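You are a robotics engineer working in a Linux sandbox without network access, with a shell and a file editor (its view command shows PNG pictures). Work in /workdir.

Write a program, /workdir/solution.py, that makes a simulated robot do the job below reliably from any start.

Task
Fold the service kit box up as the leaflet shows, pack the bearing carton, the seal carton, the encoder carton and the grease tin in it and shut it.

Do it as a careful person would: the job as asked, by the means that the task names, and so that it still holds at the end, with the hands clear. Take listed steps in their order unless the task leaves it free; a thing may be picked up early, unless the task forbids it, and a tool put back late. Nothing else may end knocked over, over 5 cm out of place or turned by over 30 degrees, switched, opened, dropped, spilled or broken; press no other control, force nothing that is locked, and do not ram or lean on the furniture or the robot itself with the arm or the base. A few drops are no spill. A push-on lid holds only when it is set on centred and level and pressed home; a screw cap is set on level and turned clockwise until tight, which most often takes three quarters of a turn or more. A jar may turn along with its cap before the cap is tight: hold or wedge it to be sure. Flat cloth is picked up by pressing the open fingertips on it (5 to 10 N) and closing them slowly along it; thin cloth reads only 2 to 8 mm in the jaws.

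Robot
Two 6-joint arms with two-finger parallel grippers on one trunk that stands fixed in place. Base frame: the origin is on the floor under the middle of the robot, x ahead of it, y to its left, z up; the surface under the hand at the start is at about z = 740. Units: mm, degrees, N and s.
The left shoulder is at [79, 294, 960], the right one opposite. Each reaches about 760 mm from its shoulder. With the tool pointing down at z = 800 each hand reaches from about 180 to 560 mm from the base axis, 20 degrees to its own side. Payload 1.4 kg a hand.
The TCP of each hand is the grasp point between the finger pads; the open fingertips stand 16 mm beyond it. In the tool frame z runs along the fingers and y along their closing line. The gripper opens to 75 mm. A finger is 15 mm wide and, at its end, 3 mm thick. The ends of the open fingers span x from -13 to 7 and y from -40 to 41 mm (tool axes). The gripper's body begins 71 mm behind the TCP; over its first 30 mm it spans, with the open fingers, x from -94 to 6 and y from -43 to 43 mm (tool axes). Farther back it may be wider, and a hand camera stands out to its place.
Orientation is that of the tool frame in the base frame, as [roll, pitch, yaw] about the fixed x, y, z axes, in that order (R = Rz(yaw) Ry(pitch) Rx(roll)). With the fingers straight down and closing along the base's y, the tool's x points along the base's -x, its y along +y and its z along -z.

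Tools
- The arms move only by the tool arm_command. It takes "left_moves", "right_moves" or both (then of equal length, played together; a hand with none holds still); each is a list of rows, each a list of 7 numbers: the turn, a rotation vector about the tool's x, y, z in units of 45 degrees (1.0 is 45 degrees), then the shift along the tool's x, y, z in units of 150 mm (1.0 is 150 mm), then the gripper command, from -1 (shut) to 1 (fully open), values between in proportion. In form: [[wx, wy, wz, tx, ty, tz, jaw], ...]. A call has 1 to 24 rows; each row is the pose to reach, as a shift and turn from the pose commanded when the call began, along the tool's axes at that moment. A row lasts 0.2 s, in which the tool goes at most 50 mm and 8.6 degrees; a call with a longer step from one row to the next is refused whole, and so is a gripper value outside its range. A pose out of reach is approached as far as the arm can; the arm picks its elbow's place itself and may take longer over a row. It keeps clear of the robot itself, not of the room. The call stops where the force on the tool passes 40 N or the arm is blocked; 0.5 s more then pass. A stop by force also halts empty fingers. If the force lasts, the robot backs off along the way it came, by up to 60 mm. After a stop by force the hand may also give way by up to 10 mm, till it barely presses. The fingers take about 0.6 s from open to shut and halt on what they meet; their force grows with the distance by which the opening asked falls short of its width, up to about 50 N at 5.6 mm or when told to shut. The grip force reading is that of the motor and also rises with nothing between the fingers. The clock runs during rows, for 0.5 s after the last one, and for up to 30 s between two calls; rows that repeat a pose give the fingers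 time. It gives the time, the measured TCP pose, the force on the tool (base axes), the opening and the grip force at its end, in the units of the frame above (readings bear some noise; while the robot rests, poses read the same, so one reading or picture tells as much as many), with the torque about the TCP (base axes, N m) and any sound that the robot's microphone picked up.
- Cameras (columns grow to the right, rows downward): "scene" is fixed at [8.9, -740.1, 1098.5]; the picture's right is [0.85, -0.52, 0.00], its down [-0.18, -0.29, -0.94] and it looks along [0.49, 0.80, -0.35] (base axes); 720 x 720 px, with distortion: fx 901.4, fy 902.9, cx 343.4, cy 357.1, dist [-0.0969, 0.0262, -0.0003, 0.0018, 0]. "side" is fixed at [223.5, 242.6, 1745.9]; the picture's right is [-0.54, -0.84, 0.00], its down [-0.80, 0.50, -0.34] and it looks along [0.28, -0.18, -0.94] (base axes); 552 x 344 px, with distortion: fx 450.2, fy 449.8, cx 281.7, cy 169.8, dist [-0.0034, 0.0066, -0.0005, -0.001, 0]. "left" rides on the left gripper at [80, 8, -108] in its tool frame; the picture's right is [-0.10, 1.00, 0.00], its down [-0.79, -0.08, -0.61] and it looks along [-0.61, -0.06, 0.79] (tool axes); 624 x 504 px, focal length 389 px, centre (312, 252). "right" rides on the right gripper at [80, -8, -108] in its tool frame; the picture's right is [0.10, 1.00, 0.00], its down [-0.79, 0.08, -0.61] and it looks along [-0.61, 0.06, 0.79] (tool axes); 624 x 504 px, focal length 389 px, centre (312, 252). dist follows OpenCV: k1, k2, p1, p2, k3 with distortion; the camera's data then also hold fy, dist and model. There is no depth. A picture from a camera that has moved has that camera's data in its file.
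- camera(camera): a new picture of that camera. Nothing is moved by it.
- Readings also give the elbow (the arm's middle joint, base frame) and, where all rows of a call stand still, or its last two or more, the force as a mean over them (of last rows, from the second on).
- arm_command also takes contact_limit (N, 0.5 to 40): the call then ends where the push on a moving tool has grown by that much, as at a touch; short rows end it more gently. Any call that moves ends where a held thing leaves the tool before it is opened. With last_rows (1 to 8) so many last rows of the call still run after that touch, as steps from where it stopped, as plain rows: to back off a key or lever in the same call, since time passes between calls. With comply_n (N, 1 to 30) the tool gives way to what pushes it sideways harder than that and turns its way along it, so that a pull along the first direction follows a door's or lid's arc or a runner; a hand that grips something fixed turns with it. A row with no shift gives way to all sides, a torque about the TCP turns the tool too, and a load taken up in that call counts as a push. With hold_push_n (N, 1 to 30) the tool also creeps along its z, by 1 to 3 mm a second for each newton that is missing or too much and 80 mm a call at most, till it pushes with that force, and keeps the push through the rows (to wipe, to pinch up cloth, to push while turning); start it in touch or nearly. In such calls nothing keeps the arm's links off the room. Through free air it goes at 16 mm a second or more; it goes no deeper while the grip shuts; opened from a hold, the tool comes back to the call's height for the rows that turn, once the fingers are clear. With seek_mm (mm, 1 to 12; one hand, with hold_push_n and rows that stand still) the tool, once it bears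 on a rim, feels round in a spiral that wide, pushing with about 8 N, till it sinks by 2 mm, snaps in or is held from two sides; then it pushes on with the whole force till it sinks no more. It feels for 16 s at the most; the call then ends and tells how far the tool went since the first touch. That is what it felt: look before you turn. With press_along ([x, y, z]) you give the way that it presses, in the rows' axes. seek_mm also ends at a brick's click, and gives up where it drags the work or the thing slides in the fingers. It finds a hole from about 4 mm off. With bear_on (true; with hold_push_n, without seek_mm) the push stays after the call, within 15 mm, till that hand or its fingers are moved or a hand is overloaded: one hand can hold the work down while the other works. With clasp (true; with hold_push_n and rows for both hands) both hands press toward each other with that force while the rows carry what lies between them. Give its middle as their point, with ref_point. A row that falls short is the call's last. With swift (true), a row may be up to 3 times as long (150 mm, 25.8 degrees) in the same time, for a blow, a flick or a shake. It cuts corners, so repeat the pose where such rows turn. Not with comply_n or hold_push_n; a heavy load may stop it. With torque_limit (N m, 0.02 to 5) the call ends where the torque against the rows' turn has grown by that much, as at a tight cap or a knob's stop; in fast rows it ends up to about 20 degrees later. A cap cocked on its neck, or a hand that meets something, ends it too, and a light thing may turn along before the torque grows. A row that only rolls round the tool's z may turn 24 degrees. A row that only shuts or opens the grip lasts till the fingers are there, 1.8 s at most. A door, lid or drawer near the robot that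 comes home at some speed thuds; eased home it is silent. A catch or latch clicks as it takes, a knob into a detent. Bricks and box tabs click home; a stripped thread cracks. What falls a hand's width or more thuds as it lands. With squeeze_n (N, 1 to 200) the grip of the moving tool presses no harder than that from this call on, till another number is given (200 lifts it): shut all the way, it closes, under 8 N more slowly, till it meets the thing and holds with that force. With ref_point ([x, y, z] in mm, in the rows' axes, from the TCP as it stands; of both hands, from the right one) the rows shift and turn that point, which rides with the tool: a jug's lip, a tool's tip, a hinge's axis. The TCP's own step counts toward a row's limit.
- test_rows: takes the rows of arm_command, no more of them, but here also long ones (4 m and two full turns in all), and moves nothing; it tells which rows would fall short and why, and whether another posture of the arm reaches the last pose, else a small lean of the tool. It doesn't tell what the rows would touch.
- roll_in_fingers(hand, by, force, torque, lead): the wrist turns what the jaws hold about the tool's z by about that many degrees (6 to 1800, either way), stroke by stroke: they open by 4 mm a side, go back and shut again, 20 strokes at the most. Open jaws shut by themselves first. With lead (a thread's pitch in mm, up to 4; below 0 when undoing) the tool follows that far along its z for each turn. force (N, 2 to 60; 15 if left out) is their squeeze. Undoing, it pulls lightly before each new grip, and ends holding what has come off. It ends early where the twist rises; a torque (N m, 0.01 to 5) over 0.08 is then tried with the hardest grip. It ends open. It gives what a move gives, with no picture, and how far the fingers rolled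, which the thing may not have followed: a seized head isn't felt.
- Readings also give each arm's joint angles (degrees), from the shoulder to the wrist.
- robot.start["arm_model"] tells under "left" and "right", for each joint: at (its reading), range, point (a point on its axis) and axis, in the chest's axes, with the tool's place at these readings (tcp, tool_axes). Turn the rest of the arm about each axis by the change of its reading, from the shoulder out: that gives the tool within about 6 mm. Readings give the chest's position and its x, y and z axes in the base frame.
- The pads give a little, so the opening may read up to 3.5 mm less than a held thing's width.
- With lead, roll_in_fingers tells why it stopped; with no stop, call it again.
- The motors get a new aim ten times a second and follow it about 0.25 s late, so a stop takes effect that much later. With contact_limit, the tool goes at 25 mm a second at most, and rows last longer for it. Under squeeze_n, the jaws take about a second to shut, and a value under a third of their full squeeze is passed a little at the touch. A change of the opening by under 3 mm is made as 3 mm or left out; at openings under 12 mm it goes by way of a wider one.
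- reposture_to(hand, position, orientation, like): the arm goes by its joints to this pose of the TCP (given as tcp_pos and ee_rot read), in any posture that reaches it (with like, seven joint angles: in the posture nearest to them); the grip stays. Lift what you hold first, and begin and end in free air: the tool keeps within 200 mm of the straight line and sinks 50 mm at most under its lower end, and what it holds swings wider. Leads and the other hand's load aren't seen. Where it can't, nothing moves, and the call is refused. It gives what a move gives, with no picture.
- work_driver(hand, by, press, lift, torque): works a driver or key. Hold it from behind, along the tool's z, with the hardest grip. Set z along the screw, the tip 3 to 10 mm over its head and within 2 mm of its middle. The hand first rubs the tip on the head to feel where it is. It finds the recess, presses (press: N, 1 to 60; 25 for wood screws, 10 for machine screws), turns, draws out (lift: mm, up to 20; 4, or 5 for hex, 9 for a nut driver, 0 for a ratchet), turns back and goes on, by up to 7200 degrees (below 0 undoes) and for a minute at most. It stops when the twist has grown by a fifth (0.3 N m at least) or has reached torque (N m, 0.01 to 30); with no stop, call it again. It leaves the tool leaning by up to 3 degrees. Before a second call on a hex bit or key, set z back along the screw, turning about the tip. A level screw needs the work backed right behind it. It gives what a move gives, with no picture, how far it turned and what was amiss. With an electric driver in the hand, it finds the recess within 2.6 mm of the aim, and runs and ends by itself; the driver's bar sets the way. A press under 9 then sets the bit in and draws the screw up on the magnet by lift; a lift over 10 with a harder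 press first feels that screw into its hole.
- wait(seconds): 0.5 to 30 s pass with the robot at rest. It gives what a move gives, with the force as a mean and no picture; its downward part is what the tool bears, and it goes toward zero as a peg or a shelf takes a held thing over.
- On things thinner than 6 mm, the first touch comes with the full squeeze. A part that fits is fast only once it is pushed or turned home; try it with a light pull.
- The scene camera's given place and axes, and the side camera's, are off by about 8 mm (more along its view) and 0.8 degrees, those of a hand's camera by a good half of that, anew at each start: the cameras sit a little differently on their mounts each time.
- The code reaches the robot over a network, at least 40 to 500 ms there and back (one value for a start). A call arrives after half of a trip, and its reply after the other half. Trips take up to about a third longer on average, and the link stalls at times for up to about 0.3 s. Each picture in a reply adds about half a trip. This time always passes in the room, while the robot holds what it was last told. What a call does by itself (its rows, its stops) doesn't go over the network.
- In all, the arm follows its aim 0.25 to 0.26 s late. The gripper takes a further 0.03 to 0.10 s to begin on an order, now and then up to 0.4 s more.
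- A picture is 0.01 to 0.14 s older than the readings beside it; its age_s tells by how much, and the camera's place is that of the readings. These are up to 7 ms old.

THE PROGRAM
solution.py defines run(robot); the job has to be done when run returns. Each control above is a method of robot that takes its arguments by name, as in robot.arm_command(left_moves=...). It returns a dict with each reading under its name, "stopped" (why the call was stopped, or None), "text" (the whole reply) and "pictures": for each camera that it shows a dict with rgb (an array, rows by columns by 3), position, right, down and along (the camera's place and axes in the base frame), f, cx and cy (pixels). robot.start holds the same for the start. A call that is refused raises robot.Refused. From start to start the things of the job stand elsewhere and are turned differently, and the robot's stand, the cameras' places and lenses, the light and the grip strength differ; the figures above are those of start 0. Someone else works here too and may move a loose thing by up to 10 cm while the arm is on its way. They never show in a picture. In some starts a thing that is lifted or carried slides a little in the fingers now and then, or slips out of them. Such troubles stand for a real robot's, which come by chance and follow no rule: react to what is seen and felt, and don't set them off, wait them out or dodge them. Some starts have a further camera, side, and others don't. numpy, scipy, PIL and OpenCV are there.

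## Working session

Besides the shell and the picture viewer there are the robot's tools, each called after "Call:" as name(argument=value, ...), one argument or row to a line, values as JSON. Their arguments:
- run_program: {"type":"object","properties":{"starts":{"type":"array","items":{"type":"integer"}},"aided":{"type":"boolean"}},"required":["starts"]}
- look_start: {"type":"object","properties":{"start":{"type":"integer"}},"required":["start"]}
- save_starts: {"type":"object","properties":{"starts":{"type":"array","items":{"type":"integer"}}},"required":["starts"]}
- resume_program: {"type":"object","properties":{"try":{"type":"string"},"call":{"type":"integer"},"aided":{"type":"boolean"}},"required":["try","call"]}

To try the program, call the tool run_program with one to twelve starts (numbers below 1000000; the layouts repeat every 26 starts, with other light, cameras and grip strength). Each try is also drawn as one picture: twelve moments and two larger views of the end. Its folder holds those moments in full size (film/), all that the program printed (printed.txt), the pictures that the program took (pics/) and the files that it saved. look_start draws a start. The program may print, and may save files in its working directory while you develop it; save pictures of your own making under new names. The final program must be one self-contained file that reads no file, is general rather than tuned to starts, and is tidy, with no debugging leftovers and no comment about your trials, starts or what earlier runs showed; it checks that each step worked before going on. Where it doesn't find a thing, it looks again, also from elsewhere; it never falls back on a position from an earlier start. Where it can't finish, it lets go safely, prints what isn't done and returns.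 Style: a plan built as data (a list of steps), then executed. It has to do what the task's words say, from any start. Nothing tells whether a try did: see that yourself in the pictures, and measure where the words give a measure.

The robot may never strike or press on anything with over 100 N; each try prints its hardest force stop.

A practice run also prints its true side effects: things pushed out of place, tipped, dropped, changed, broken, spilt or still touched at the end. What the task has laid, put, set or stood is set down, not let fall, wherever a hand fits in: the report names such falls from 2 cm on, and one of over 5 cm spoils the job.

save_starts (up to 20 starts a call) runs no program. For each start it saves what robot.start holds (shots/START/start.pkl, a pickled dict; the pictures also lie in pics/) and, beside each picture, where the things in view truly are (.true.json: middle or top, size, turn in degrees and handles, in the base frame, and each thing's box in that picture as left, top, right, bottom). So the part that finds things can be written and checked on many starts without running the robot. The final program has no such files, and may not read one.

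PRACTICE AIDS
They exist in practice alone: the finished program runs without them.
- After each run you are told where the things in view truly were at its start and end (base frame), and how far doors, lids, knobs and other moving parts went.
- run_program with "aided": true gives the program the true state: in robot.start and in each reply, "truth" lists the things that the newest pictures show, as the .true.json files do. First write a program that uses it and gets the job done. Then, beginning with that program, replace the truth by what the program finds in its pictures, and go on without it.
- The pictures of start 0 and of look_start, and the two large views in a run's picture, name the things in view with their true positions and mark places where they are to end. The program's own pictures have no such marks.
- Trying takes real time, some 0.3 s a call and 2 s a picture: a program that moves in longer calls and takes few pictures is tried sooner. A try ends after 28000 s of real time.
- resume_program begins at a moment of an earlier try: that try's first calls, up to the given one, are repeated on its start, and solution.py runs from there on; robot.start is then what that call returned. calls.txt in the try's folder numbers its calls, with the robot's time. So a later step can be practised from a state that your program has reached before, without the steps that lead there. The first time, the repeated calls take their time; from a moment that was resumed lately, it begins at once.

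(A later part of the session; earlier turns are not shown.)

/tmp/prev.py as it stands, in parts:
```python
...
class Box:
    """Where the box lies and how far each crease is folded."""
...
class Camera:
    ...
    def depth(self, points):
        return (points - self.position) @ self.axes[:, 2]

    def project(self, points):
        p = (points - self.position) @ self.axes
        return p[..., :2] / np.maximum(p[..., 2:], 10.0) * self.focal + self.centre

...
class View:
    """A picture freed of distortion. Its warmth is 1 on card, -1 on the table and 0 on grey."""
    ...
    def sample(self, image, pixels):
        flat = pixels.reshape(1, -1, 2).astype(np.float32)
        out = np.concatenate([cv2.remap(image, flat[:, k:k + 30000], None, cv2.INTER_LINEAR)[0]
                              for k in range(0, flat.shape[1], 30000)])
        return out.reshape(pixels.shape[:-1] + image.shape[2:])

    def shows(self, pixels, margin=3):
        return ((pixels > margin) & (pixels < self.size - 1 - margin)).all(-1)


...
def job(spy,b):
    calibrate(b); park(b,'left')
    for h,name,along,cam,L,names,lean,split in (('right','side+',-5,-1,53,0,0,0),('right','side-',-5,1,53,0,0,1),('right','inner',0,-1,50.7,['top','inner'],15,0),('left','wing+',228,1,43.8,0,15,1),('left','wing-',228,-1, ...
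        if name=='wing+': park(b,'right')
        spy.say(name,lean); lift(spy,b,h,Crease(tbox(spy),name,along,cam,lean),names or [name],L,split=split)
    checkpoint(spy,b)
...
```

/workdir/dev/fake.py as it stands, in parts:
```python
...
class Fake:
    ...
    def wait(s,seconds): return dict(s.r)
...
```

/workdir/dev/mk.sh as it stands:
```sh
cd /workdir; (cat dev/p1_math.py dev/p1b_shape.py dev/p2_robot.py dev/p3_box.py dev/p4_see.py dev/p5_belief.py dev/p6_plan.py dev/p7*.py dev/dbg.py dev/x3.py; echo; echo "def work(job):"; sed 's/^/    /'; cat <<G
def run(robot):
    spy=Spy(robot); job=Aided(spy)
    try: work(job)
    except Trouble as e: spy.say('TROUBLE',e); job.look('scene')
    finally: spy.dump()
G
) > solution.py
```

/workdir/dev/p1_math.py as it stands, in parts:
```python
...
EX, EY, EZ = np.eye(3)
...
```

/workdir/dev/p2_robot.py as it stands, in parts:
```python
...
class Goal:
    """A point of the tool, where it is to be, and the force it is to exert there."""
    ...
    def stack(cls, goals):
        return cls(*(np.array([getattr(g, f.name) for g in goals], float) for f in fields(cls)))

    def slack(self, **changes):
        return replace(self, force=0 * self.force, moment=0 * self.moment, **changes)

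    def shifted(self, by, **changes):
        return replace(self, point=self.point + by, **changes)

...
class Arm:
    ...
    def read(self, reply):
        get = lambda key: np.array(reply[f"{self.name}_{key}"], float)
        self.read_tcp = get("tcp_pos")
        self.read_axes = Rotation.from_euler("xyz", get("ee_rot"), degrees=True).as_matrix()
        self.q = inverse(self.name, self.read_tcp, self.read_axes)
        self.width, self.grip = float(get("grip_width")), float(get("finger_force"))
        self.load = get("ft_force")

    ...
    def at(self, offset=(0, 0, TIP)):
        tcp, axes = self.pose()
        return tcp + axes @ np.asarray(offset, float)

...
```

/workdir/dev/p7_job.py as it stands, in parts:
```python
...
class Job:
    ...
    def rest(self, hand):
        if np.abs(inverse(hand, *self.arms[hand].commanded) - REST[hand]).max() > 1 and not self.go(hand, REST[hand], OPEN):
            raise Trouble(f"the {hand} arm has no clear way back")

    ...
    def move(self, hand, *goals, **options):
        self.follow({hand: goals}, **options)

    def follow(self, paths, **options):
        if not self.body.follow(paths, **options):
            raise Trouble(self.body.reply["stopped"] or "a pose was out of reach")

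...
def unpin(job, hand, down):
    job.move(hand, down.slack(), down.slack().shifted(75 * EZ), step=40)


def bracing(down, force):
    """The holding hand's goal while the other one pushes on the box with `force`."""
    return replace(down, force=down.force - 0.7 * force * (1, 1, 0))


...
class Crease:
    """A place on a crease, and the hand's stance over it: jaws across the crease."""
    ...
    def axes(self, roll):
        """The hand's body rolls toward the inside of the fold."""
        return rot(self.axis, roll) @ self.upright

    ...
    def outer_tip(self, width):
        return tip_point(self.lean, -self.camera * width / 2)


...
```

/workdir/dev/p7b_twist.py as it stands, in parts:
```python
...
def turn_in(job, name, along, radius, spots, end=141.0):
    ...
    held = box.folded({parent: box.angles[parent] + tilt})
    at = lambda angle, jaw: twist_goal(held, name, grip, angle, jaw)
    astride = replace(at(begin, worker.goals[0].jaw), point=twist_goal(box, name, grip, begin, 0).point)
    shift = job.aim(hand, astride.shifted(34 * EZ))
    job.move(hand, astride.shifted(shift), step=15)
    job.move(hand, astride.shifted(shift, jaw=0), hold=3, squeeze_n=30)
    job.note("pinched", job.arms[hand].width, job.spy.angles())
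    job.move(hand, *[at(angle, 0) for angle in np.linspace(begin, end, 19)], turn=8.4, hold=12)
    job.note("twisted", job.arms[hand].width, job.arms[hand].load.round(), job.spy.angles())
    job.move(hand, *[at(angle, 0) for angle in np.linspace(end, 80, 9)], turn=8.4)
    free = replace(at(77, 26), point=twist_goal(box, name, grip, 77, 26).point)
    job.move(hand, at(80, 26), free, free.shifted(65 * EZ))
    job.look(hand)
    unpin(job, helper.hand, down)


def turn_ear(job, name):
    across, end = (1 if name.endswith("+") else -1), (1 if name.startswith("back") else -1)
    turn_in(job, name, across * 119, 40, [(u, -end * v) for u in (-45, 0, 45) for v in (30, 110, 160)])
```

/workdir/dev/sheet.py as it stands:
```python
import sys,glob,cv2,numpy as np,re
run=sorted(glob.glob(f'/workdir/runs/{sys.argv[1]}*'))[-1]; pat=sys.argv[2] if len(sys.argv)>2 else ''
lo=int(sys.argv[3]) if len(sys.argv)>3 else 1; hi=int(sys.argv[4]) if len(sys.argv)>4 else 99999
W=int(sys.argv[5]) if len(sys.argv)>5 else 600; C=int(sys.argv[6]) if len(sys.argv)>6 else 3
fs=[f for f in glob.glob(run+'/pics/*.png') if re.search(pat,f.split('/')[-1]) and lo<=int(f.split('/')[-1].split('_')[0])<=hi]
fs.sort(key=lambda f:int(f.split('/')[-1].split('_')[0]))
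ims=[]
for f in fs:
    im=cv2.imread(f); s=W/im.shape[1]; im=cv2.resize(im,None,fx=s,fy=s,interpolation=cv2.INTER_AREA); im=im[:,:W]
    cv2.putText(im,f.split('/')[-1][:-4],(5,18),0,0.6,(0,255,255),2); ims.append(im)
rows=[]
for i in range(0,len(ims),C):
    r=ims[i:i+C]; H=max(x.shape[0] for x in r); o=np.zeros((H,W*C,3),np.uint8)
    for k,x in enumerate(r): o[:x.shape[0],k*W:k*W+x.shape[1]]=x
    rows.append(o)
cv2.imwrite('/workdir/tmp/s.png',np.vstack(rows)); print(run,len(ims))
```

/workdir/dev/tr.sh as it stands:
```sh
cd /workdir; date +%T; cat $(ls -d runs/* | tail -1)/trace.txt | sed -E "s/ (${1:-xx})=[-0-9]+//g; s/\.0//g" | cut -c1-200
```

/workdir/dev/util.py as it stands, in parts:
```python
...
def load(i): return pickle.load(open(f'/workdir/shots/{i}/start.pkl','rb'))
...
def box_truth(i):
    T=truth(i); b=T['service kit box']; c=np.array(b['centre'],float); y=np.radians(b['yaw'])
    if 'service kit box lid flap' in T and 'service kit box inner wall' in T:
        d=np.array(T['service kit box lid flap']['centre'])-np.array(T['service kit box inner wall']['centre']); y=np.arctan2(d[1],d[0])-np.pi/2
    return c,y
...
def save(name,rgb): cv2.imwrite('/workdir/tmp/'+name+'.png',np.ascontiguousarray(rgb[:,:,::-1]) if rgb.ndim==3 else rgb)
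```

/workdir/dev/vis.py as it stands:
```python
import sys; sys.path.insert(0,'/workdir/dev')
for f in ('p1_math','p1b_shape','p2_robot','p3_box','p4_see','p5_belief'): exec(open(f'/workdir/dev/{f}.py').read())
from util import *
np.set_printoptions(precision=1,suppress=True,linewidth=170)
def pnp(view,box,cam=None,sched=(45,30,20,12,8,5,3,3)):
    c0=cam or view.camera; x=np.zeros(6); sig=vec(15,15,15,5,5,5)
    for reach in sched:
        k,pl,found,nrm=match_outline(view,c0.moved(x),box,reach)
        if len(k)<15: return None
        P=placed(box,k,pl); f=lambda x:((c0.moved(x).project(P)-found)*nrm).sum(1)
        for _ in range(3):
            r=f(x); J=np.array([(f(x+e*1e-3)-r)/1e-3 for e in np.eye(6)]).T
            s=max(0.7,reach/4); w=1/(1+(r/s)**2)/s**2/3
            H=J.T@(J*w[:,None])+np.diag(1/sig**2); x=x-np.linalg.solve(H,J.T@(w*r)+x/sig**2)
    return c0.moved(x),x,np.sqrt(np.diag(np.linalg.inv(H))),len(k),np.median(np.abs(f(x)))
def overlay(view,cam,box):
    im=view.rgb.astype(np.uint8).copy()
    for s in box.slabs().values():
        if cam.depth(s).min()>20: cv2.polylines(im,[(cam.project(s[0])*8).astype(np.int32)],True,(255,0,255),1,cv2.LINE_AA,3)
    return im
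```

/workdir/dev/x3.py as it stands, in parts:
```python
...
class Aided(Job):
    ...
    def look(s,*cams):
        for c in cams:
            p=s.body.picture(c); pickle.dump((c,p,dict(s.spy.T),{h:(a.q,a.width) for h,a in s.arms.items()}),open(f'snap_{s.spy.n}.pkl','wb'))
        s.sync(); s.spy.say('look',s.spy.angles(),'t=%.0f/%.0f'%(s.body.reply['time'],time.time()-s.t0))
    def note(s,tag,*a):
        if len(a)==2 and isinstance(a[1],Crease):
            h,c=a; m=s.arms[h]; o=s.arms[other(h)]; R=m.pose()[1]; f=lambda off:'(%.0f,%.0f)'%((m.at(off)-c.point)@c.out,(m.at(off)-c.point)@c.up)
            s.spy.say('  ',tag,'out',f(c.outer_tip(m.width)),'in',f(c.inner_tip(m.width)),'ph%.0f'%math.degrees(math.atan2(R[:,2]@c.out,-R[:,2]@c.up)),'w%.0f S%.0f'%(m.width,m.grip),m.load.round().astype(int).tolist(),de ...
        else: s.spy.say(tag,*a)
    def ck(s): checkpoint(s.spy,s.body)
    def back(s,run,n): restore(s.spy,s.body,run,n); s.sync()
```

```bash
cd /workdir; bash dev/tr.sh 'lbe|rbe'
```

```text
03:19:47
156    c40 p0 out (-1,39) in (-21,90) ph-69 w55 S0 [-1, -2, 1] 8mm 3° | [-1, 2, 16] ls=73 lfe=97 fw=90 wt=32 iw=2 rs=75 rfe=96 [388, -77, 741] 3
157    c55 p1 out (3,36) in (-25,83) ph-60 w55 S0 [-1, 1, -3] 5mm 1° | [2, 1, 17] ls=74 lfe=95 fw=87 wt=44 iw=3 rs=75 rfe=94 [388, -77, 741] 3
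158    c70 p2 out (2,36) in (-30,76) ph-51 w52 S0 [-1, -1, 1] 4mm 1° | [-1, 1, 17] ls=74 lfe=101 fw=88 wt=51 iw=5 rs=76 rfe=100 [388, -77, 741] 3
159    c82 p3 out (0,35) in (-35,69) ph-45 w49 S1 [-1, 0, 1] 11mm 3° | [2, 0, 17] ls=77 lfe=107 fw=91 wt=58 iw=8 rs=78 rfe=106 [388, -77, 741] 3
160    c94 p4 out (-1,35) in (-37,65) ph-40 w46 S2 [0, 0, 4] 17mm 5° | [1, 0, 17] ls=79 lfe=113 fw=93 wt=60 iw=9 rs=80 rfe=111 [388, -77, 741] 3
161    c94 p6 out (0,35) in (-36,64) ph-40 w46 S2 [-1, 0, 5] 25mm 6° | [1, 0, 17] ls=79 lfe=113 fw=93 wt=60 iw=9 rs=80 rfe=111 [388, -77, 741] 3
162    c106 p7 out (-0,36) in (-37,60) ph-34 w44 S2 [-4, -2, 8] 35mm 8° | [0, 0, 18] ls=81 lfe=115 fw=93 wt=63 iw=12 rs=82 rfe=113 [388, -77, 741] 3
163    c106 p10 out (2,35) in (-35,59) ph-34 w44 S3 [-2, 0, 10] 46mm 10° | [1, 0, 17] ls=81 lfe=115 fw=93 wt=64 iw=12 rs=82 rfe=113 [388, -77, 741] 3
164    c106 p13 out (2,34) in (-35,58) ph-34 w44 S4 [-3, 1, 14] 56mm 11° | [0, -1, 16] ls=82 lfe=116 fw=93 wt=65 iw=13 rs=82 rfe=114 [388, -77, 741] 3
165    c106 p15 out (2,33) in (-35,57) ph-34 w44 S4 [-3, 2, 14] 64mm 13° | [1, 0, 16] ls=82 lfe=116 fw=93 wt=66 iw=14 rs=83 rfe=114 [388, -77, 741] 3
166    c118 p17 out (-0,34) in (-36,55) ph-32 w42 S7 [-4, -3, 18] 73mm 15° | [1, -1, 18] ls=83 lfe=116 fw=92 wt=64 iw=20 rs=84 rfe=114 [388, -77, 741] 3
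167    c118 p19 out (2,33) in (-34,54) ph-32 w42 S7 [-6, -3, 20] 83mm 17° | [1, 0, 17] ls=84 lfe=116 fw=92 wt=65 iw=20 rs=84 rfe=114 [388, -77, 741] 3
168    c118 p22 out (3,32) in (-33,53) ph-31 w42 S7 [-4, -1, 20] 90mm 18° | [0, 0, 17] ls=85 lfe=116 fw=92 wt=66 iw=22 rs=85 rfe=114 [388, -77, 741] 3
169    c130 p22 out (1,31) in (-33,46) ph-25 w37 S7 [-7, -6, 26] 89mm 18° | [0, -1, 17] ls=88 lfe=115 fw=91 wt=70 iw=25 rs=88 rfe=114 [388, -77, 741] 3
170    c130 p22 out (1,31) in (-33,46) ph-25 w37 S7 [-8, -4, 28] 89mm 18° | [0, 0, 16] ls=88 lfe=115 fw=91 wt=70 iw=25 rs=88 rfe=114 [388, -77, 741] 3
171    c130 p22 out (1,30) in (-33,45) ph-25 w37 S7 [-9, -4, 28] 88mm 18° | [1, 1, 16] ls=89 lfe=116 fw=91 wt=71 iw=25 rs=89 rfe=114 [388, -77, 741] 3
172    c130 p22 out (2,30) in (-32,45) ph-25 w37 S6 [-7, -3, 27] 88mm 18° | [1, 0, 17] ls=89 lfe=116 fw=91 wt=72 iw=26 rs=89 rfe=114 [388, -77, 741] 3
173    c145 p22 out (1,30) in (-30,42) ph-22 w33 S26 [-10, -8, 33] 87mm 18° | [0, 0, 16] ls=90 lfe=111 fw=91 wt=46 iw=64 rs=89 rfe=110 [388, -77, 741] 3
174    ! stopped in row 1 (right hand): the held thing left the tool; the commanded pose is now the measured one
175    c145 p22 out (13,-0) in (-15,7) ph-15 w29 S5 [1, 7, 10] 59mm 12° | [5, -3, 18] ls=89 lfe=90 fw=89 wt=84 iw=82 rs=89 rfe=90 [390, -78, 741] 3
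176    c160 p11 out (5,0) in (-17,3) ph-9 w22 S5 [-3, 5, 4] 28mm 7° | [3, -2, 19] ls=89 lfe=90 fw=89 wt=83 iw=83 rs=89 rfe=90 [390, -78, 741] 4
177    c180 p1 out (7,2) in (-5,3) ph-7 w12 S13 [-3, 6, -4] 40mm 8° | [2, -2, 18] ls=88 lfe=90 fw=90 wt=70 iw=108 rs=88 rfe=90 [392, -80, 741] 5
177 CHECKPOINT 177
178 look ls=88 lfe=90 fw=90 wt=70 iw=108 rs=88 rfe=90 box [392, -80, 741] 5 0 t=323/17
```

```bash
cd /workdir; python3 - <<'E'
import pickle
L=pickle.load(open('runs/037_start17/log.pkl','rb'))
for n,name,r,p in L[-5:-1]: print(n,r['text'][:260].replace('\n',' | '), [k for k in r if 'sound' in k], [l for l in r['text'].split('\n') if 'hear' in l or 'click' in l or 'micro' in l])
s=open('dev/p7b_twist.py').read()
s=s.replace('''    job.note("twisted"''','''    for _ in range(job.long): job.body.robot.wait(seconds=20)
    job.note("twisted"''')
open('dev/p7b_twist.py','w').write(s)
E
cat > tmp/body.txt <<'E'
job.back('031',63)
job.long=1; turn_ear(job,'front ear+')
job.long=4; turn_ear(job,'front ear-')
job.body.robot.wait(seconds=30); job.look('scene')
E
bash dev/mk.sh < tmp/body.txt; python3 dev/sheet.py 037 'scene' 1 999 720 1
```

```text
174 time: 317.9 | left_tcp_pos: [401.6, -34.0, 767.5] | left_ee_rot: [179.3, 37.4, 73.2] | left_ft_force: [-0.7, 0.1, 1.1] | left_wrist_torque: [-0.09, -0.01, -0.04] | left_grip_width: 74.9 | left_finger_force: 0.1 | left_joint angles: [37.0, 48.4, 0.0, 88.4, 27.6, 55.6, -64.7] [] []
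175 time: 318.9 | left_tcp_pos: [402.4, -29.3, 760.8] | left_ee_rot: [179.3, 36.2, 73.5] | left_ft_force: [5.0, -2.6, 18.5] | left_wrist_torque: [0.29, 0.77, -0.01] | left_grip_width: 74.9 | left_finger_force: 0.2 | left_joint angles: [36.9, 49.0, 0.0, 88.7, 27.2, 56.7, -64.9] |  [] []
176 time: 321.1 | left_tcp_pos: [401.0, -30.0, 760.8] | left_ee_rot: [179.4, 36.2, 73.5] | left_ft_force: [2.9, -1.5, 19.1] | left_wrist_torque: [0.27, 0.64, -0.01] | left_grip_width: 74.9 | left_finger_force: 0.1 | left_joint angles: [37.0, 49.0, 0.0, 88.8, 27.2, 56.7, -64.8] |  [] []
177 time: 323.0 | left_tcp_pos: [402.0, -31.7, 761.1] | left_ee_rot: [179.0, 36.5, 73.4] | left_ft_force: [1.8, -2.5, 18.4] | left_wrist_torque: [0.3, 0.61, 0.1] | left_grip_width: 74.9 | left_finger_force: 0.0 | left_joint angles: [37.1, 49.0, 0.0, 88.8, 26.6, 56.5, -64.5] | lef [] []
/workdir/runs/037_start17 2
```

Call:
resume_program(
  try="031_start17",
  call=63,
  aided=true,
)

```text
start 17: the program ran to its end; ended at 322 s after 36 calls; force stops 0; side effects: none; picture: runs/038_start17/film.png
truly, at the start (base frame, mm): service kit box middle [391.0, -77.0, 741.0], turned 0.0 degrees; bearing carton middle [302.0, -438.0, 748.0], turned 109.0 degrees; service kit box inside top [391.0, -75.0, 743.0], turned 0.0 degrees; seal carton middle [438.0, -441.0, 748.0], turned -105.0 degrees; encoder carton middle [551.0, 367.0, 749.0], turned 67.0 degrees; grease tin middle [265.0, 311.0, 749.0], turned 45.0 degrees; service kit box left back ear middle [273.0, 31.0, 741.0], turned to 0.0 degrees (shut 90.0, open 0.0); service kit box left lid wing middle [284.0, 138.0, 741.0], turned to 0.0 degrees (shut 90.0, open 0.0); service kit box back wall middle [391.0, 31.0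, 741.0], turned to -0.0 degrees (shut 90.0, open 0.0); service kit box left side middle [272.0, -76.0, 741.0], turned to 0.0 degrees (shut 90.0, open 0.0); service kit box lid middle [391.0, 134.0, 741.0], turned to 0.0 degrees (shut 90.0, open 0.0); service kit box left front ear middle [272.0, -184.0, 741.0], turned to -0.0 degrees (shut 90.0, open 0.0); service kit box front wall middle [390.0, -185.0, 741.0], turned to -0.0 degrees (shut 90.0, open 0.0); service kit box wall top middle [390.0, -215.0, 741.0], turned to -0.0 degrees (shut 90.0, open 0.0); service kit box inner wall middle [390.0, -244.0, 741.0], turned to -0.0 degrees (shut 90.0, open 0.0); service kit box lid flap middle [391.0, 233.0, 741.0], turned to 0.0 degrees (shut 90.0, open 0.0)
truly, at the end (base frame, mm): service kit box middle [393.0, -78.0, 742.0], turned 2.0 degrees; bearing carton middle [302.0, -438.0, 748.0], turned 109.0 degrees; service kit box inside top [393.0, -77.0, 743.0], turned 2.0 degrees; seal carton middle [438.0, -441.0, 748.0], turned -105.0 degrees; encoder carton middle [551.0, 367.0, 749.0], turned 67.0 degrees; service kit box left front ear middle [326.0, -164.0, 774.0], turned to 80.4 degrees (shut 90.0, open 0.0); service kit box left back ear middle [291.0, 25.0, 767.0], turned to -1.0 degrees (shut 90.0, open 0.0); service kit box back wall middle [389.0, 30.0, 742.0], turned to -0.0 degrees (shut 90.0, open 0.0); service kit box lid middle [385.0, 133.0, 741.0], turned to 0.0 degrees (shut 90.0, open 0.0); service kit box left lid wing middle [278.0, 132.0, 742.0], turned to 0.1 degrees (shut 90.0, open 0.0); service kit box left side middle [295.0, -82.0, 767.0], turned to 75.8 degrees (shut 90.0, open 0.0); service kit box front wall middle [397.0, -187.0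, 742.0], turned to 0.3 degrees (shut 90.0, open 0.0); service kit box wall top middle [398.0, -216.0, 742.0], turned to 0.8 degrees (shut 90.0, open 0.0); service kit box inner wall middle [399.0, -246.0, 742.0], turned to 0.1 degrees (shut 90.0, open 0.0); service kit box right front ear middle [465.0, -159.0, 774.0], turned to 80.2 degrees (shut 90.0, open 0.0); service kit box right back ear middle [486.0, 33.0, 767.0], turned to -0.1 degrees (shut 90.0, open 0.0)
truly, parts that move: service kit box left back ear turns from 90 (shut) to 0 (open) degrees: 0 at the start, -1.1 to 0 on the way, -1 at the end; service kit box left lid wing turns from 90 (shut) to 0 (open) degrees: 0 at the start, 0 to 0.1 on the way, 0.1 at the end; service kit box back wall turns from 90 (shut) to 0 (open) degrees: -0 at the start, -2 to 0.3 on the way, -0 at the end; service kit box left side turns from 90 (shut) to 0 (open) degrees: 0 at the start, 0 to 76.1 on the way, 75.8 at the end; service kit box lid turns from 90 (shut) to 0 (open) degrees: 0 at the start, -0.1 to 1.5 on the way, 0 at the end; service kit box left front ear turns from 90 (shut) to 0 (open) degrees: -0 at the start, -1.1 to 139.7 on the way, 80.4 at the end; service kit box front wall turns from 90 (shut) to 0 (open) degrees: -0 at the start, -0 to 0.5 on the way, 0.3 at the end; service kit box wall top turns from 90 (shut) to 0 (open) degrees: -0 at the start, -0 to 1 on the way, 0.8 at the end
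```

```bash
cd /workdir; bash dev/tr.sh
```

```text
03:22:04
63 twist front ear+ right ((119, 40, 1, 15), 16, np.float64(-0.2)) 0.9 0.1 (45, 160)
67 look ls=76 rs=78 box [392, -78, 742] 2 0 t=139/5
72 pinched 2.2 ls=76 rs=92 box [393, -78, 742] 2 0
75 twisted 2.6 [-1. -0. -2.] bw=-2 ls=76 rs=92 rfe=140 box [393, -78, 742] 2 0
78 look ls=76 rs=78 rfe=80 box [393, -78, 742] 2 0 t=179/27
79 twist front ear- right ((-119, 40, -1, 0), 0, np.float64(-1)) 0.4 0.1 (-45, 160)
83 look ls=76 rs=78 rfe=80 box [393, -78, 741] 2 0 t=189/32
87 pinched 2.2 ls=76 rs=78 rfe=80 box [393, -78, 741] 2 0
93 twisted 2.2 [-0.  0. -1.] ls=75 lfe=140 rs=78 rfe=80 box [393, -78, 741] 2 0
96 look ls=76 lfe=80 rs=78 rfe=80 box [393, -78, 741] 2 0 t=290/83
99 look ls=76 lfe=80 rs=78 rfe=80 box [393, -78, 742] 2 0 t=291/91
```

```bash
cd /workdir; sed -i '/job.long/d' dev/p7b_twist.py; cat > tmp/body.txt <<'E'
job.back('036',155)
hand='right'; arm=job.arms[hand]; box=job.box; crease=Crease(box,'front',0,1,32)
down=replace(job.arms['left'].goal,force=-20*EZ)
shift=np.zeros(3)
for roll,high,width,push,press in [(-62,34,72,5,1),(-50,31,72,4,2),(-40,27,71,4,4),(-31,22,69,4,6),(-24,19,65,4,7),(-18,18,59,4,7),(-12,18,52,4,6),(-5,18,42,4,4),(0,18,25,4,2),(0,18,8,4,2)]:
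    goal=Goal(crease.point+high*EZ+3*crease.out,crease.axes(roll),width,crease.outer_tip(width),-push*crease.out-press*EZ)
    job.follow({hand:[goal.shifted(shift)],'left':[bracing(down,goal.force)]},step=15,hold=2,squeeze_n=200)
    job.note('w%d'%width,hand,crease)
    miss=goal.point-arm.at(crease.outer_tip(arm.width)); shift=shift+0.5*miss
job.follow({hand:[goal.shifted(shift,jaw=0)]},hold=5); job.note('shut',hand,crease)
job.ck()
job.look('scene')
free = goal.slack(jaw=40, offset=crease.outer_tip(10))
job.follow({hand: [replace(goal, jaw=40, offset=free.offset), free, free.shifted(80 * EZ)], 'left': [down]}, step=25)
job.look(hand)
unpin(job,'left',down); job.rest('right'); job.rest('left'); job.look('scene'); job.ck()
E
bash dev/mk.sh < tmp/body.txt
```

```text
(no output)
```

Call:
resume_program(
  try="036_start17",
  call=155,
  aided=true,
)

```text
start 17: the program ran to its end; ended at 322 s after 18 calls; force stops 0; side effects: none; picture: runs/039_start17/film.png
truly, at the start (base frame, mm): service kit box middle [391.0, -77.0, 741.0], turned 0.0 degrees; bearing carton middle [302.0, -438.0, 748.0], turned 109.0 degrees; service kit box inside top [391.0, -75.0, 743.0], turned 0.0 degrees; seal carton middle [438.0, -441.0, 748.0], turned -105.0 degrees; encoder carton middle [551.0, 367.0, 749.0], turned 67.0 degrees; grease tin middle [265.0, 311.0, 749.0], turned 45.0 degrees; service kit box left back ear middle [273.0, 31.0, 741.0], turned to 0.0 degrees (shut 90.0, open 0.0); service kit box left lid wing middle [284.0, 138.0, 741.0], turned to 0.0 degrees (shut 90.0, open 0.0); service kit box back wall middle [391.0, 31.0, 741.0], turned to -0.0 degrees (shut 90.0, open 0.0); service kit box left side middle [272.0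, -76.0, 741.0], turned to 0.0 degrees (shut 90.0, open 0.0); service kit box lid middle [391.0, 134.0, 741.0], turned to 0.0 degrees (shut 90.0, open 0.0); service kit box left front ear middle [272.0, -184.0, 741.0], turned to -0.0 degrees (shut 90.0, open 0.0); service kit box front wall middle [390.0, -185.0, 741.0], turned to -0.0 degrees (shut 90.0, open 0.0); service kit box wall top middle [390.0, -215.0, 741.0], turned to -0.0 degrees (shut 90.0, open 0.0); service kit box inner wall middle [390.0, -244.0, 741.0], turned to -0.0 degrees (shut 90.0, open 0.0); service kit box lid flap middle [391.0, 233.0, 741.0], turned to 0.0 degrees (shut 90.0, open 0.0)
truly, at the end (base frame, mm): service kit box middle [387.0, -79.0, 741.0], turned 3.0 degrees; bearing carton middle [302.0, -438.0, 748.0], turned 109.0 degrees; service kit box inside top [387.0, -77.0, 743.0], turned 3.0 degrees; seal carton middle [438.0, -441.0, 748.0], turned -105.0 degrees; encoder carton middle [551.0, 367.0, 749.0], turned 67.0 degrees; grease tin middle [265.0, 311.0, 749.0], turned 45.0 degrees; service kit box inner wall middle [392.0, -171.0, 804.0], turned to 65.5 degrees (shut 90.0, open 0.0); service kit box wall top middle [393.0, -193.0, 787.0], turned to 30.3 degrees (shut 90.0, open 0.0); service kit box lid flap middle [369.0, 230.0, 742.0], turned to 0.1 degrees (shut 90.0, open 0.0); service kit box left front ear middle [322.0, -167.0, 774.0], turned to 79.0 degrees (shut 90.0, open 0.0); service kit box front wall middle [393.0, -177.0, 763.0], turned to 52.8 degrees (shut 90.0, open 0.0); service kit box right front ear middle [460.0, -159.0, 773.0], turned to 79.1 degrees (shut 90.0, open 0.0); service kit box lid middle [375.0, 132.0, 742.0], turned to -0.2 degrees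 (shut 90.0, open 0.0); service kit box left lid wing middle [267.0, 129.0, 742.0], turned to 0.1 degrees (shut 90.0, open 0.0); service kit box left side middle [289.0, -85.0, 767.0], turned to 76.5 degrees (shut 90.0, open 0.0); service kit box right lid wing middle [482.0, 141.0, 742.0], turned to 0.2 degrees (shut 90.0, open 0.0)
truly, parts that move: service kit box left back ear turns from 90 (shut) to 0 (open) degrees: 0 at the start, 0 to 79.7 on the way, 79.6 at the end; service kit box left lid wing turns from 90 (shut) to 0 (open) degrees: 0 at the start, 0 to 0.1 on the way, 0.1 at the end; service kit box back wall turns from 90 (shut) to 0 (open) degrees: -0 at the start, -0 to 0.2 on the way, 0.2 at the end; service kit box left side turns from 90 (shut) to 0 (open) degrees: 0 at the start, 0 to 88 on the way, 76.5 at the end; service kit box lid turns from 90 (shut) to 0 (open) degrees: 0 at the start, -0.2 to 0 on the way, -0.2 at the end; service kit box left front ear turns from 90 (shut) to 0 (open) degrees: -0 at the start, -0 to 114.4 on the way, 79 at the end; service kit box front wall turns from 90 (shut) to 0 (open) degrees: -0 at the start, -0 to 93.7 on the way, 52.8 at the end; service kit box wall top turns from 90 (shut) to 0 (open) degrees: -0 at the start, -0 to 63.2 on the way, 30.3 at the end
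```

```bash
cd /workdir; bash dev/tr.sh 'lbe|rbe'
```

```text
03:24:26
156    w72 out (-1,34) in (-34,98) ph-63 w72 S0 [1, -3, -1] 12mm 3° | [-1, 2, 16] ls=73 lfe=98 fw=90 wt=34 iw=2 rs=74 rfe=97 [388, -77, 741] 3
157    w72 out (-2,31) in (-46,87) ph-51 w72 S0 [0, -1, 0] 8mm 2° | [0, 1, 17] ls=74 lfe=104 fw=92 wt=46 iw=5 rs=76 rfe=104 [388, -77, 741] 3
158    w71 out (-3,27) in (-55,76) ph-43 w72 S0 [0, -2, 1] 13mm 3° | [0, 0, 16] ls=78 lfe=111 fw=94 wt=55 iw=8 rs=78 rfe=110 [388, -77, 741] 3
159    w69 out (-0,26) in (-57,66) ph-35 w69 S0 [-2, -5, 6] 22mm 4° | [1, 1, 16] ls=80 lfe=114 fw=94 wt=58 iw=16 rs=81 rfe=114 [388, -77, 741] 3
160    w65 out (-2,24) in (-59,56) ph-30 w66 S0 [-4, -7, 11] 29mm 5° | [0, 1, 17] ls=82 lfe=114 fw=93 wt=49 iw=38 rs=82 rfe=113 [388, -77, 741] 3
161    w59 out (-2,26) in (-57,52) ph-26 w60 S6 [-8, -13, 21] 33mm 6° | [0, 1, 16] ls=83 lfe=113 fw=93 wt=40 iw=54 rs=83 rfe=112 [388, -77, 741] 3
162    w52 out (-3,29) in (-54,47) ph-20 w55 S18 [-11, -12, 26] 36mm 6° | [0, 1, 17] ls=84 lfe=110 fw=92 wt=29 iw=71 rs=84 rfe=109 [388, -76, 741] 3
163    w42 out (-2,28) in (-50,40) ph-14 w49 S39 [-15, -12, 29] 34mm 5° | [0, 2, 16] ls=85 lfe=105 fw=91 wt=12 iw=95 rs=85 rfe=104 [389, -76, 741] 3
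164    w25 out (-1,7) in (-26,9) ph-6 w25 S1 [0, -1, 5] 11mm 1° | [0, 3, 17] ls=87 lfe=90 fw=89 wt=58 iw=103 rs=87 rfe=90 [389, -76, 741] 3
165    w8 out (0,7) in (-10,8) ph-6 w10 S19 [1, 4, -1] 9mm 2° | [-1, 2, 16] ls=88 lfe=90 fw=90 wt=62 iw=117 rs=88 rfe=90 [389, -76, 741] 3
166    shut out (3,7) in (-6,7) ph-4 w9 S48 [4, 6, -6] 8mm 2° | [-1, 1, 16] ls=88 lfe=90 fw=90 wt=63 iw=116 rs=88 rfe=90 [387, -79, 741] 3
166 CHECKPOINT 166
167 look ls=88 lfe=90 fw=90 wt=63 iw=116 rs=88 rfe=90 box [387, -79, 741] 3 0 t=312/10
169 look ls=76 lfe=79 fw=53 wt=30 iw=66 rs=78 rfe=90 box [387, -79, 741] 3 0 t=315/12
173 look ls=76 lfe=79 fw=53 wt=30 iw=66 rs=78 rfe=79 box [387, -79, 741] 3 0 t=322/15
173 CHECKPOINT 173
```

```bash
cd /workdir; cat > tmp/body.txt <<'E'
job.back('039',166)
hand='right'; arm=job.arms[hand]; box=job.box; crease=Crease(box,'front',0,1,32)
def at(high,width,press=0,roll=0): return Goal(crease.point+high*EZ+2*crease.out,crease.axes(roll),width,crease.outer_tip(max(width,9)),-2*crease.out-press*EZ)
for S in (10,18,24):
    job.move(hand,at(10,18),hold=2); job.note('open',hand,crease)
    job.move(hand,at(38,18),hold=2); job.note('up',hand,crease)
    job.move(hand,at(38,0),hold=6,squeeze_n=S); job.note('pinch',hand,crease)
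    for high,p in ((34,S*0.6),(28,S*1.0),(20,S*1.2)):
        job.move(hand,at(high,0,p),hold=2,step=10); job.note('drag %d'%S,hand,crease)
job.ck()
E
bash dev/mk.sh < tmp/body.txt
```

```text
(no output)
```

Call:
resume_program(
  try="039_start17",
  call=166,
  aided=true,
)

```text
start 17: the program ran to its end; ended at 344 s after 19 calls; force stops 1, the hardest at 43 N; side effects: sk box is still touched; sk box front is still touched; sk box inner is still touched; picture: runs/040_start17/film.png
truly, at the start (base frame, mm): service kit box middle [391.0, -77.0, 741.0], turned 0.0 degrees; bearing carton middle [302.0, -438.0, 748.0], turned 109.0 degrees; service kit box inside top [391.0, -75.0, 743.0], turned 0.0 degrees; seal carton middle [438.0, -441.0, 748.0], turned -105.0 degrees; encoder carton middle [551.0, 367.0, 749.0], turned 67.0 degrees; grease tin middle [265.0, 311.0, 749.0], turned 45.0 degrees; service kit box left back ear middle [273.0, 31.0, 741.0], turned to 0.0 degrees (shut 90.0, open 0.0); service kit box left lid wing middle [284.0, 138.0, 741.0], turned to 0.0 degrees (shut 90.0, open 0.0); service kit box back wall middle [391.0, 31.0, 741.0], turned to -0.0 degrees (shut 90.0, open 0.0); service kit box left side middle [272.0, -76.0, 741.0], turned to 0.0 degrees (shut 90.0, open 0.0); service kit box lid middle [391.0, 134.0, 741.0], turned to 0.0 degrees (shut 90.0, open 0.0); service kit box left front ear middle [272.0, -184.0, 741.0], turned to -0.0 degrees (shut 90.0, open 0.0); service kit box front wall middle [390.0, -185.0, 741.0], turned to -0.0 degrees (shut 90.0, open 0.0); service kit box wall top middle [390.0, -215.0, 741.0], turned to -0.0 degrees (shut 90.0, open 0.0); service kit box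 inner wall middle [390.0, -244.0, 741.0], turned to -0.0 degrees (shut 90.0, open 0.0); service kit box lid flap middle [391.0, 233.0, 741.0], turned to 0.0 degrees (shut 90.0, open 0.0)
truly, at the end (base frame, mm): service kit box middle [388.0, -79.0, 742.0], turned 3.0 degrees; bearing carton middle [302.0, -438.0, 748.0], turned 109.0 degrees; service kit box inside top [388.0, -78.0, 743.0], turned 3.0 degrees; seal carton middle [438.0, -441.0, 748.0], turned -105.0 degrees; encoder carton middle [551.0, 367.0, 749.0], turned 67.0 degrees; service kit box wall top middle [392.0, -157.0, 797.0], turned to 60.4 degrees (shut 90.0, open 0.0); service kit box inner wall middle [392.0, -155.0, 772.0], turned to 119.1 degrees (shut 90.0, open 0.0); service kit box front wall middle [393.0, -161.0, 769.0], turned to 90.5 degrees (shut 90.0, open 0.0); service kit box left front ear middle [329.0, -161.0, 769.0], turned to 90.0 degrees (shut 90.0, open 0.0); service kit box right back ear middle [447.0, 8.0, 770.0], turned to 79.0 degrees (shut 90.0, open 0.0); service kit box back wall middle [382.0, 29.0, 742.0], turned to 0.1 degrees (shut 90.0, open 0.0); service kit box right side middle [480.0, -74.0, 769.0], turned to 87.9 degrees (shut 90.0, open 0.0); service kit box left back ear middle [320.0, 1.0, 769.0], turned to 79.5 degrees (shut 90.0, open 0.0); service kit box left side middle [296.0, -84.0, 768.0], turned to 87.9 degrees (shut 90.0, open 0.0); service kit box lid middle [377.0, 132.0, 742.0], turned to -0.1 degrees (shut 90.0, open 0.0); service kit box right lid wing middle [484.0, 141.0, 743.0], turned to 0.2 degrees (shut 90.0, open 0.0)
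truly, parts that move: service kit box left back ear turns from 90 (shut) to 0 (open) degrees: 0 at the start, 0 to 79.7 on the way, 79.5 at the end; service kit box left lid wing turns from 90 (shut) to 0 (open) degrees: 0 at the start, 0 to 0 on the way, 0 at the end; service kit box back wall turns from 90 (shut) to 0 (open) degrees: -0 at the start, -0 to 0.6 on the way, 0.1 at the end; service kit box left side turns from 90 (shut) to 0 (open) degrees: 0 at the start, 0 to 88 on the way, 87.9 at the end; service kit box lid turns from 90 (shut) to 0 (open) degrees: 0 at the start, -0.1 to 0 on the way, -0.1 at the end; service kit box left front ear turns from 90 (shut) to 0 (open) degrees: -0 at the start, -0 to 114.4 on the way, 90 at the end; service kit box front wall turns from 90 (shut) to 0 (open) degrees: -0 at the start, -0 to 93.7 on the way, 90.5 at the end; service kit box wall top turns from 90 (shut) to 0 (open) degrees: -0 at the start, -0 to 63.2 on the way, 60.4 at the end
```

```bash
cd /workdir; bash dev/tr.sh 'lbe|rbe'
```

```text
03:26:27
167    open out (-1,10) in (-17,10) ph-1 w16 S3 [1, -2, -2] 9mm 2° | [0, 2, 16] ls=88 lfe=90 fw=90 wt=57 iw=113 rs=88 rfe=90 [387, -79, 741] 3
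168    up out (-1,30) in (-18,30) ph-1 w16 S4 [1, -2, -6] 14mm 2° | [-1, 1, 16] ls=87 lfe=90 fw=89 wt=52 iw=112 rs=87 rfe=90 [386, -79, 742] 3
169    pinch out (-2,30) in (-12,30) ph-0 w10 S8 [3, 1, 0] 12mm 2° | [-1, 2, 17] ls=88 lfe=90 fw=90 wt=56 iw=120 rs=88 rfe=90 [386, -79, 742] 3
170    drag 10 out (-2,28) in (-11,28) ph-1 w9 S7 [0, -1, 2] 14mm 3° | [0, 2, 17] ls=88 lfe=90 fw=90 wt=57 iw=120 rs=88 rfe=90 [386, -79, 741] 3
171    drag 10 out (-1,26) in (-10,26) ph-1 w9 S35 [0, 2, 9] 31mm 5° | [-1, 0, 16] ls=88 lfe=90 fw=90 wt=59 iw=120 rs=88 rfe=90 [386, -79, 741] 3
172    drag 10 out (-1,26) in (-9,26) ph-1 w8 S33 [-6, -2, 20] 43mm 7° | [-2, 2, 16] ls=88 lfe=90 fw=90 wt=59 iw=120 rs=88 rfe=90 [386, -79, 741] 3
173    open out (-1,14) in (-19,15) ph-1 w18 S2 [-2, -2, 5] 10mm 2° | [-1, 0, 16] ls=88 lfe=90 fw=90 wt=54 iw=113 rs=88 rfe=90 [386, -79, 741] 3
174    up out (-1,30) in (-19,30) ph-1 w18 S3 [2, -1, -5] 15mm 2° | [-1, 1, 16] ls=87 lfe=90 fw=89 wt=49 iw=111 rs=87 rfe=90 [386, -79, 742] 3
175    pinch out (-1,30) in (-10,31) ph-1 w9 S29 [1, 1, -1] 14mm 2° | [-1, 1, 16] ls=88 lfe=90 fw=90 wt=56 iw=122 rs=88 rfe=90 [386, -79, 742] 3
176    drag 18 out (-2,29) in (-10,29) ph-1 w8 S28 [-3, -2, 10] 29mm 5° | [0, 1, 15] ls=88 lfe=90 fw=90 wt=58 iw=121 rs=88 rfe=90 [386, -79, 741] 3
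177    drag 18 out (-2,27) in (-10,27) ph-1 w8 S28 [-5, -2, 23] 59mm 10° | [0, 1, 17] ls=88 lfe=90 fw=90 wt=60 iw=120 rs=88 rfe=90 [386, -79, 741] 3
178    drag 18 out (0,23) in (-8,23) ph-1 w8 S28 [-9, -3, 32] 73mm 12° | [-1, 0, 17] ls=88 lfe=90 fw=90 wt=60 iw=119 rs=88 rfe=90 [386, -79, 741] 3
179    open out (-1,12) in (-19,12) ph-1 w18 S2 [-2, -1, 3] 10mm 2° | [0, 2, 17] ls=88 lfe=90 fw=90 wt=54 iw=112 rs=88 rfe=90 [386, -79, 741] 3
180    up out (-1,30) in (-19,30) ph-1 w19 S3 [2, -1, -4] 15mm 2° | [-1, 2, 16] ls=87 lfe=90 fw=89 wt=48 iw=110 rs=87 rfe=90 [386, -79, 741] 3
181    pinch out (-2,31) in (-10,31) ph-1 w8 S31 [1, 0, -5] 14mm 3° | [-1, 2, 16] ls=88 lfe=90 fw=90 wt=56 iw=122 rs=88 rfe=90 [386, -79, 742] 3
182    drag 24 out (-1,29) in (-10,29) ph-1 w8 S31 [-1, 0, 14] 42mm 7° | [-1, 1, 16] ls=88 lfe=90 fw=90 wt=58 iw=121 rs=88 rfe=90 [386, -79, 741] 3
183    drag 24 out (-0,24) in (-9,24) ph-1 w8 S31 [-5, -1, 29] 77mm 13° | [0, 1, 15] ls=88 lfe=90 fw=90 wt=60 iw=120 rs=88 rfe=90 [386, -79, 741] 3
184    ! stopped in row 4 (right hand): the force on the tool passed its limit at 43 N (the readings are from after the stop); the commanded pose is now the me
184 TROUBLE stopped in row 4 (right hand): the force on the tool passed its limit at 43 N (the readings are from after the stop); the commanded pose is now the measured one
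185 look ls=88 lfe=90 fw=90 wt=60 iw=119 rs=88 rfe=90 box [388, -79, 742] 3 0 t=343/19
```

```bash
cd /workdir; cat > tmp/body.txt <<'E'
job.back('037',177)
hand='right'; arm=job.arms[hand]; box=job.box; crease=Crease(box,'front',0,1,32)
down=replace(job.arms['left'].goal,force=-20*EZ)
def at(high,width,press=0,roll=0): return Goal(crease.point+high*EZ+2*crease.out,crease.axes(roll),width,crease.outer_tip(max(width,9)),-2*crease.out-press*EZ)
job.move(hand,at(8,20),hold=2); job.note('open',hand,crease)
job.move(hand,at(18,20),hold=2); job.note('up',hand,crease)
for w in (14,10,6,0):
    job.move(hand,at(15,w,3),hold=4,squeeze_n=200); job.note('w%d'%w,hand,crease)
job.move(hand,at(15,0,15),hold=4); job.note('drag',hand,crease)
job.ck()
job.move(hand,at(15,14),hold=4); job.note('ease',hand,crease)
job.move(hand,at(15,30),hold=4); job.note('ease',hand,crease)
job.look('scene')
E
bash dev/mk.sh < tmp/body.txt
```

```text
(no output)
```

Call:
resume_program(
  try="037_start17",
  call=177,
  aided=true,
)

```text
start 17: the program ran to its end; ended at 343 s after 10 calls; force stops 0; side effects: sk box is still touched; sk box front is still touched; sk box inner is still touched; picture: runs/041_start17/film.png
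truly, at the start (base frame, mm): service kit box middle [391.0, -77.0, 741.0], turned 0.0 degrees; bearing carton middle [302.0, -438.0, 748.0], turned 109.0 degrees; service kit box inside top [391.0, -75.0, 743.0], turned 0.0 degrees; seal carton middle [438.0, -441.0, 748.0], turned -105.0 degrees; encoder carton middle [551.0, 367.0, 749.0], turned 67.0 degrees; grease tin middle [265.0, 311.0, 749.0], turned 45.0 degrees; service kit box left back ear middle [273.0, 31.0, 741.0], turned to 0.0 degrees (shut 90.0, open 0.0); service kit box left lid wing middle [284.0, 138.0, 741.0], turned to 0.0 degrees (shut 90.0, open 0.0); service kit box back wall middle [391.0, 31.0, 741.0], turned to -0.0 degrees (shut 90.0, open 0.0); service kit box left side middle [272.0, -76.0, 741.0], turned to 0.0 degrees (shut 90.0, open 0.0); service kit box lid middle [391.0, 134.0, 741.0], turned to 0.0 degrees (shut 90.0, open 0.0); service kit box left front ear middle [272.0, -184.0, 741.0], turned to -0.0 degrees (shut 90.0, open 0.0); service kit box front wall middle [390.0, -185.0, 741.0], turned to -0.0 degrees (shut 90.0, open 0.0); service kit box wall top middle [390.0, -215.0, 741.0], turned to -0.0 degrees (shut 90.0, open 0.0); service kit box inner wall middle [390.0, -244.0, 741.0], turned to -0.0 degrees (shut 90.0, open 0.0); service kit box lid flap middle [391.0, 233.0, 741.0], turned to 0.0 degrees (shut 90.0, open 0.0)
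truly, at the end (base frame, mm): service kit box middle [392.0, -80.0, 741.0], turned 5.0 degrees; bearing carton middle [302.0, -438.0, 748.0], turned 109.0 degrees; service kit box inside top [392.0, -78.0, 743.0], turned 5.0 degrees; seal carton middle [438.0, -441.0, 748.0], turned -105.0 degrees; encoder carton middle [551.0, 367.0, 749.0], turned 67.0 degrees; service kit box inner wall middle [398.0, -145.0, 774.0], turned to 89.0 degrees (shut 90.0, open 0.0); service kit box front wall middle [400.0, -162.0, 768.0], turned to 88.4 degrees (shut 90.0, open 0.0); service kit box wall top middle [400.0, -160.0, 796.0], turned to 65.6 degrees (shut 90.0, open 0.0); service kit box right back ear middle [449.0, 9.0, 769.0], turned to 79.1 degrees (shut 90.0, open 0.0); service kit box left front ear middle [336.0, -164.0, 769.0], turned to 89.4 degrees (shut 90.0, open 0.0); service kit box back wall middle [383.0, 28.0, 742.0], turned to 0.2 degrees (shut 90.0, open 0.0); service kit box right side middle [485.0, -72.0, 768.0], turned to 87.3 degrees (shut 90.0, open 0.0); service kit box left back ear middle [321.0, -2.0, 769.0], turned to 79.6 degrees (shut 90.0, open 0.0); service kit box left side middle [300.0, -88.0, 768.0], turned to 87.2 degrees (shut 90.0, open 0.0); service kit box lid middle [374.0, 131.0, 742.0], turned to -0.2 degrees (shut 90.0, open 0.0); service kit box right lid wing middle [480.0, 143.0, 742.0], turned to 0.2 degrees (shut 90.0, open 0.0)
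truly, parts that move: service kit box left back ear turns from 90 (shut) to 0 (open) degrees: 0 at the start, 0 to 79.7 on the way, 79.6 at the end; service kit box left lid wing turns from 90 (shut) to 0 (open) degrees: 0 at the start, 0 to 0 on the way, 0 at the end; service kit box back wall turns from 90 (shut) to 0 (open) degrees: -0 at the start, -0 to 0.2 on the way, 0.2 at the end; service kit box left side turns from 90 (shut) to 0 (open) degrees: 0 at the start, 0 to 89.9 on the way, 87.2 at the end; service kit box lid turns from 90 (shut) to 0 (open) degrees: 0 at the start, -0.2 to 0 on the way, -0.2 at the end; service kit box left front ear turns from 90 (shut) to 0 (open) degrees: -0 at the start, -0 to 116.1 on the way, 89.4 at the end; service kit box front wall turns from 90 (shut) to 0 (open) degrees: -0 at the start, -0 to 93.2 on the way, 88.4 at the end; service kit box wall top turns from 90 (shut) to 0 (open) degrees: -0 at the start, -0 to 83.9 on the way, 65.6 at the end
```

```bash
cd /workdir; bash dev/tr.sh 'lbe|rbe'
```

```text
03:27:41
178    open out (0,2) in (-19,2) ph-1 w20 S0 [1, 0, -1] 12mm 2° | [1, -2, 19] ls=88 lfe=90 fw=90 wt=70 iw=108 rs=88 rfe=90 [392, -80, 741] 5
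179    up out (0,12) in (-19,12) ph-0 w20 S0 [0, -1, -1] 12mm 3° | [1, -2, 20] ls=88 lfe=90 fw=90 wt=70 iw=108 rs=88 rfe=90 [392, -80, 741] 5
180    w14 out (0,11) in (-13,11) ph0 w14 S2 [-2, 0, 2] 8mm 2° | [2, -2, 20] ls=88 lfe=90 fw=90 wt=70 iw=104 rs=88 rfe=90 [392, -80, 741] 5
181    w10 out (1,10) in (-10,10) ph0 w11 S4 [1, 0, 2] 8mm 2° | [2, -1, 20] ls=88 lfe=90 fw=90 wt=69 iw=108 rs=88 rfe=90 [392, -80, 741] 5
182    w6 out (1,11) in (-8,11) ph0 w9 S29 [-1, 0, 3] 8mm 3° | [2, -1, 20] ls=88 lfe=90 fw=90 wt=69 iw=111 rs=88 rfe=90 [392, -80, 741] 5
183    w0 out (1,11) in (-8,11) ph0 w9 S29 [0, 0, 2] 8mm 3° | [1, -2, 19] ls=88 lfe=90 fw=90 wt=69 iw=111 rs=88 rfe=90 [392, -80, 741] 5
184    drag out (1,9) in (-8,9) ph-0 w9 S29 [-1, 0, 14] 49mm 8° | [2, -2, 19] ls=88 lfe=90 fw=90 wt=69 iw=111 rs=88 rfe=90 [392, -80, 741] 5
184 CHECKPOINT 184
185    ease out (1,11) in (-13,11) ph-0 w14 S2 [0, 0, 0] 12mm 2° | [1, -1, 20] ls=88 lfe=90 fw=90 wt=69 iw=105 rs=88 rfe=90 [392, -80, 741] 5
186    ease out (1,13) in (-30,13) ph-1 w30 S1 [-1, -2, 2] 11mm 2° | [2, -3, 20] ls=87 lfe=89 fw=88 wt=66 iw=89 rs=87 rfe=89 [392, -80, 741] 5
187 look ls=87 lfe=89 fw=88 wt=66 iw=89 rs=87 rfe=89 box [392, -80, 741] 5 0 t=343/12
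```

```bash
cd /workdir; cat > tmp/e.py <<'E'
exec(open('/workdir/dev/vis.py').read())
import glob,pickle
best=[]
for i in (17,3,5,9):
    st=load(i); c,y=box_truth(i); box=Box(c[:2],np.degrees(y))
    for cam in ('left','right'):
        v=View(cam,st['pictures'][cam],{})
        r=pnp(v,box)
        if r is None: continue
        px=r[0].project(box.at(0,-75)); 
        if v.shows(px,40): best.append((r[0].depth(box.at(0,-75)),i,cam,v,r[0],box))
best.sort(key=lambda b:b[0]); ims=[]
for d,i,cam,v,c,box in best[:3]:
    print(d,i,cam)
    U,V=np.meshgrid(np.arange(-100,100,1/6),np.arange(-55,-105,-1/6))
    P=box.at(0,0)+np.stack([U,V,0*U],-1)@box.axes.T
    im=v.sample(load(i)['pictures'][cam]['rgb'].astype(np.float32),c.project(P)).astype(np.uint8).copy()
    for vv in (-70,-75,-81.6): cv2.line(im,(0,int((-55-vv)*6)),(40,int((-55-vv)*6)),(255,0,0),1)
    ims.append(im)
    g=im.mean(2); col=g[:,int(145*6):int(160*6)].mean(1); col2=g[:,int(40*6):int(55*6)].mean(1)
    print([(round(-55-k/6,1),int(col[k]),int(col2[k])) for k in range(90,170,4)])
save('a',np.vstack(ims))
E
OMP_NUM_THREADS=1 python3 tmp/e.py
```

```text
345.920165530573 3 right
[(-70.0, 114, 117), (-70.7, 115, 117), (-71.3, 115, 118), (-72.0, 108, 114), (-72.7, 91, 98), (-73.3, 70, 74), (-74.0, 55, 61), (-74.7, 51, 61), (-75.3, 51, 62), (-76.0, 57, 62), (-76.7, 72, 70), (-77.3, 93, 90), (-78.0, 108, 109), (-78.7, 112, 115), (-79.3, 111, 113), (-80.0, 109, 112), (-80.7, 107, 111), (-81.3, 105, 109), (-82.0, 103, 109), (-82.7, 103, 109)]
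356.10377326015936 9 right
[(-70.0, 127, 126), (-70.7, 128, 129), (-71.3, 126, 129), (-72.0, 115, 119), (-72.7, 94, 96), (-73.3, 72, 76), (-74.0, 60, 70), (-74.7, 58, 71), (-75.3, 59, 71), (-76.0, 68, 73), (-76.7, 86, 88), (-77.3, 109, 110), (-78.0, 123, 121), (-78.7, 125, 122), (-79.3, 123, 119), (-80.0, 121, 119), (-80.7, 119, 118), (-81.3, 118, 117), (-82.0, 117, 117), (-82.7, 117, 118)]
377.4493394373313 17 left
[(-70.0, 144, 124), (-70.7, 148, 115), (-71.3, 136, 74), (-72.0, 95, 39), (-72.7, 55, 31), (-73.3, 40, 32), (-74.0, 35, 26), (-74.7, 31, 28), (-75.3, 40, 60), (-76.0, 75, 105), (-76.7, 122, 119), (-77.3, 142, 114), (-78.0, 139, 110), (-78.7, 134, 109), (-79.3, 132, 108), (-80.0, 129, 107), (-80.7, 125, 107), (-81.3, 122, 108), (-82.0, 123, 109), (-82.7, 126, 111)]
```

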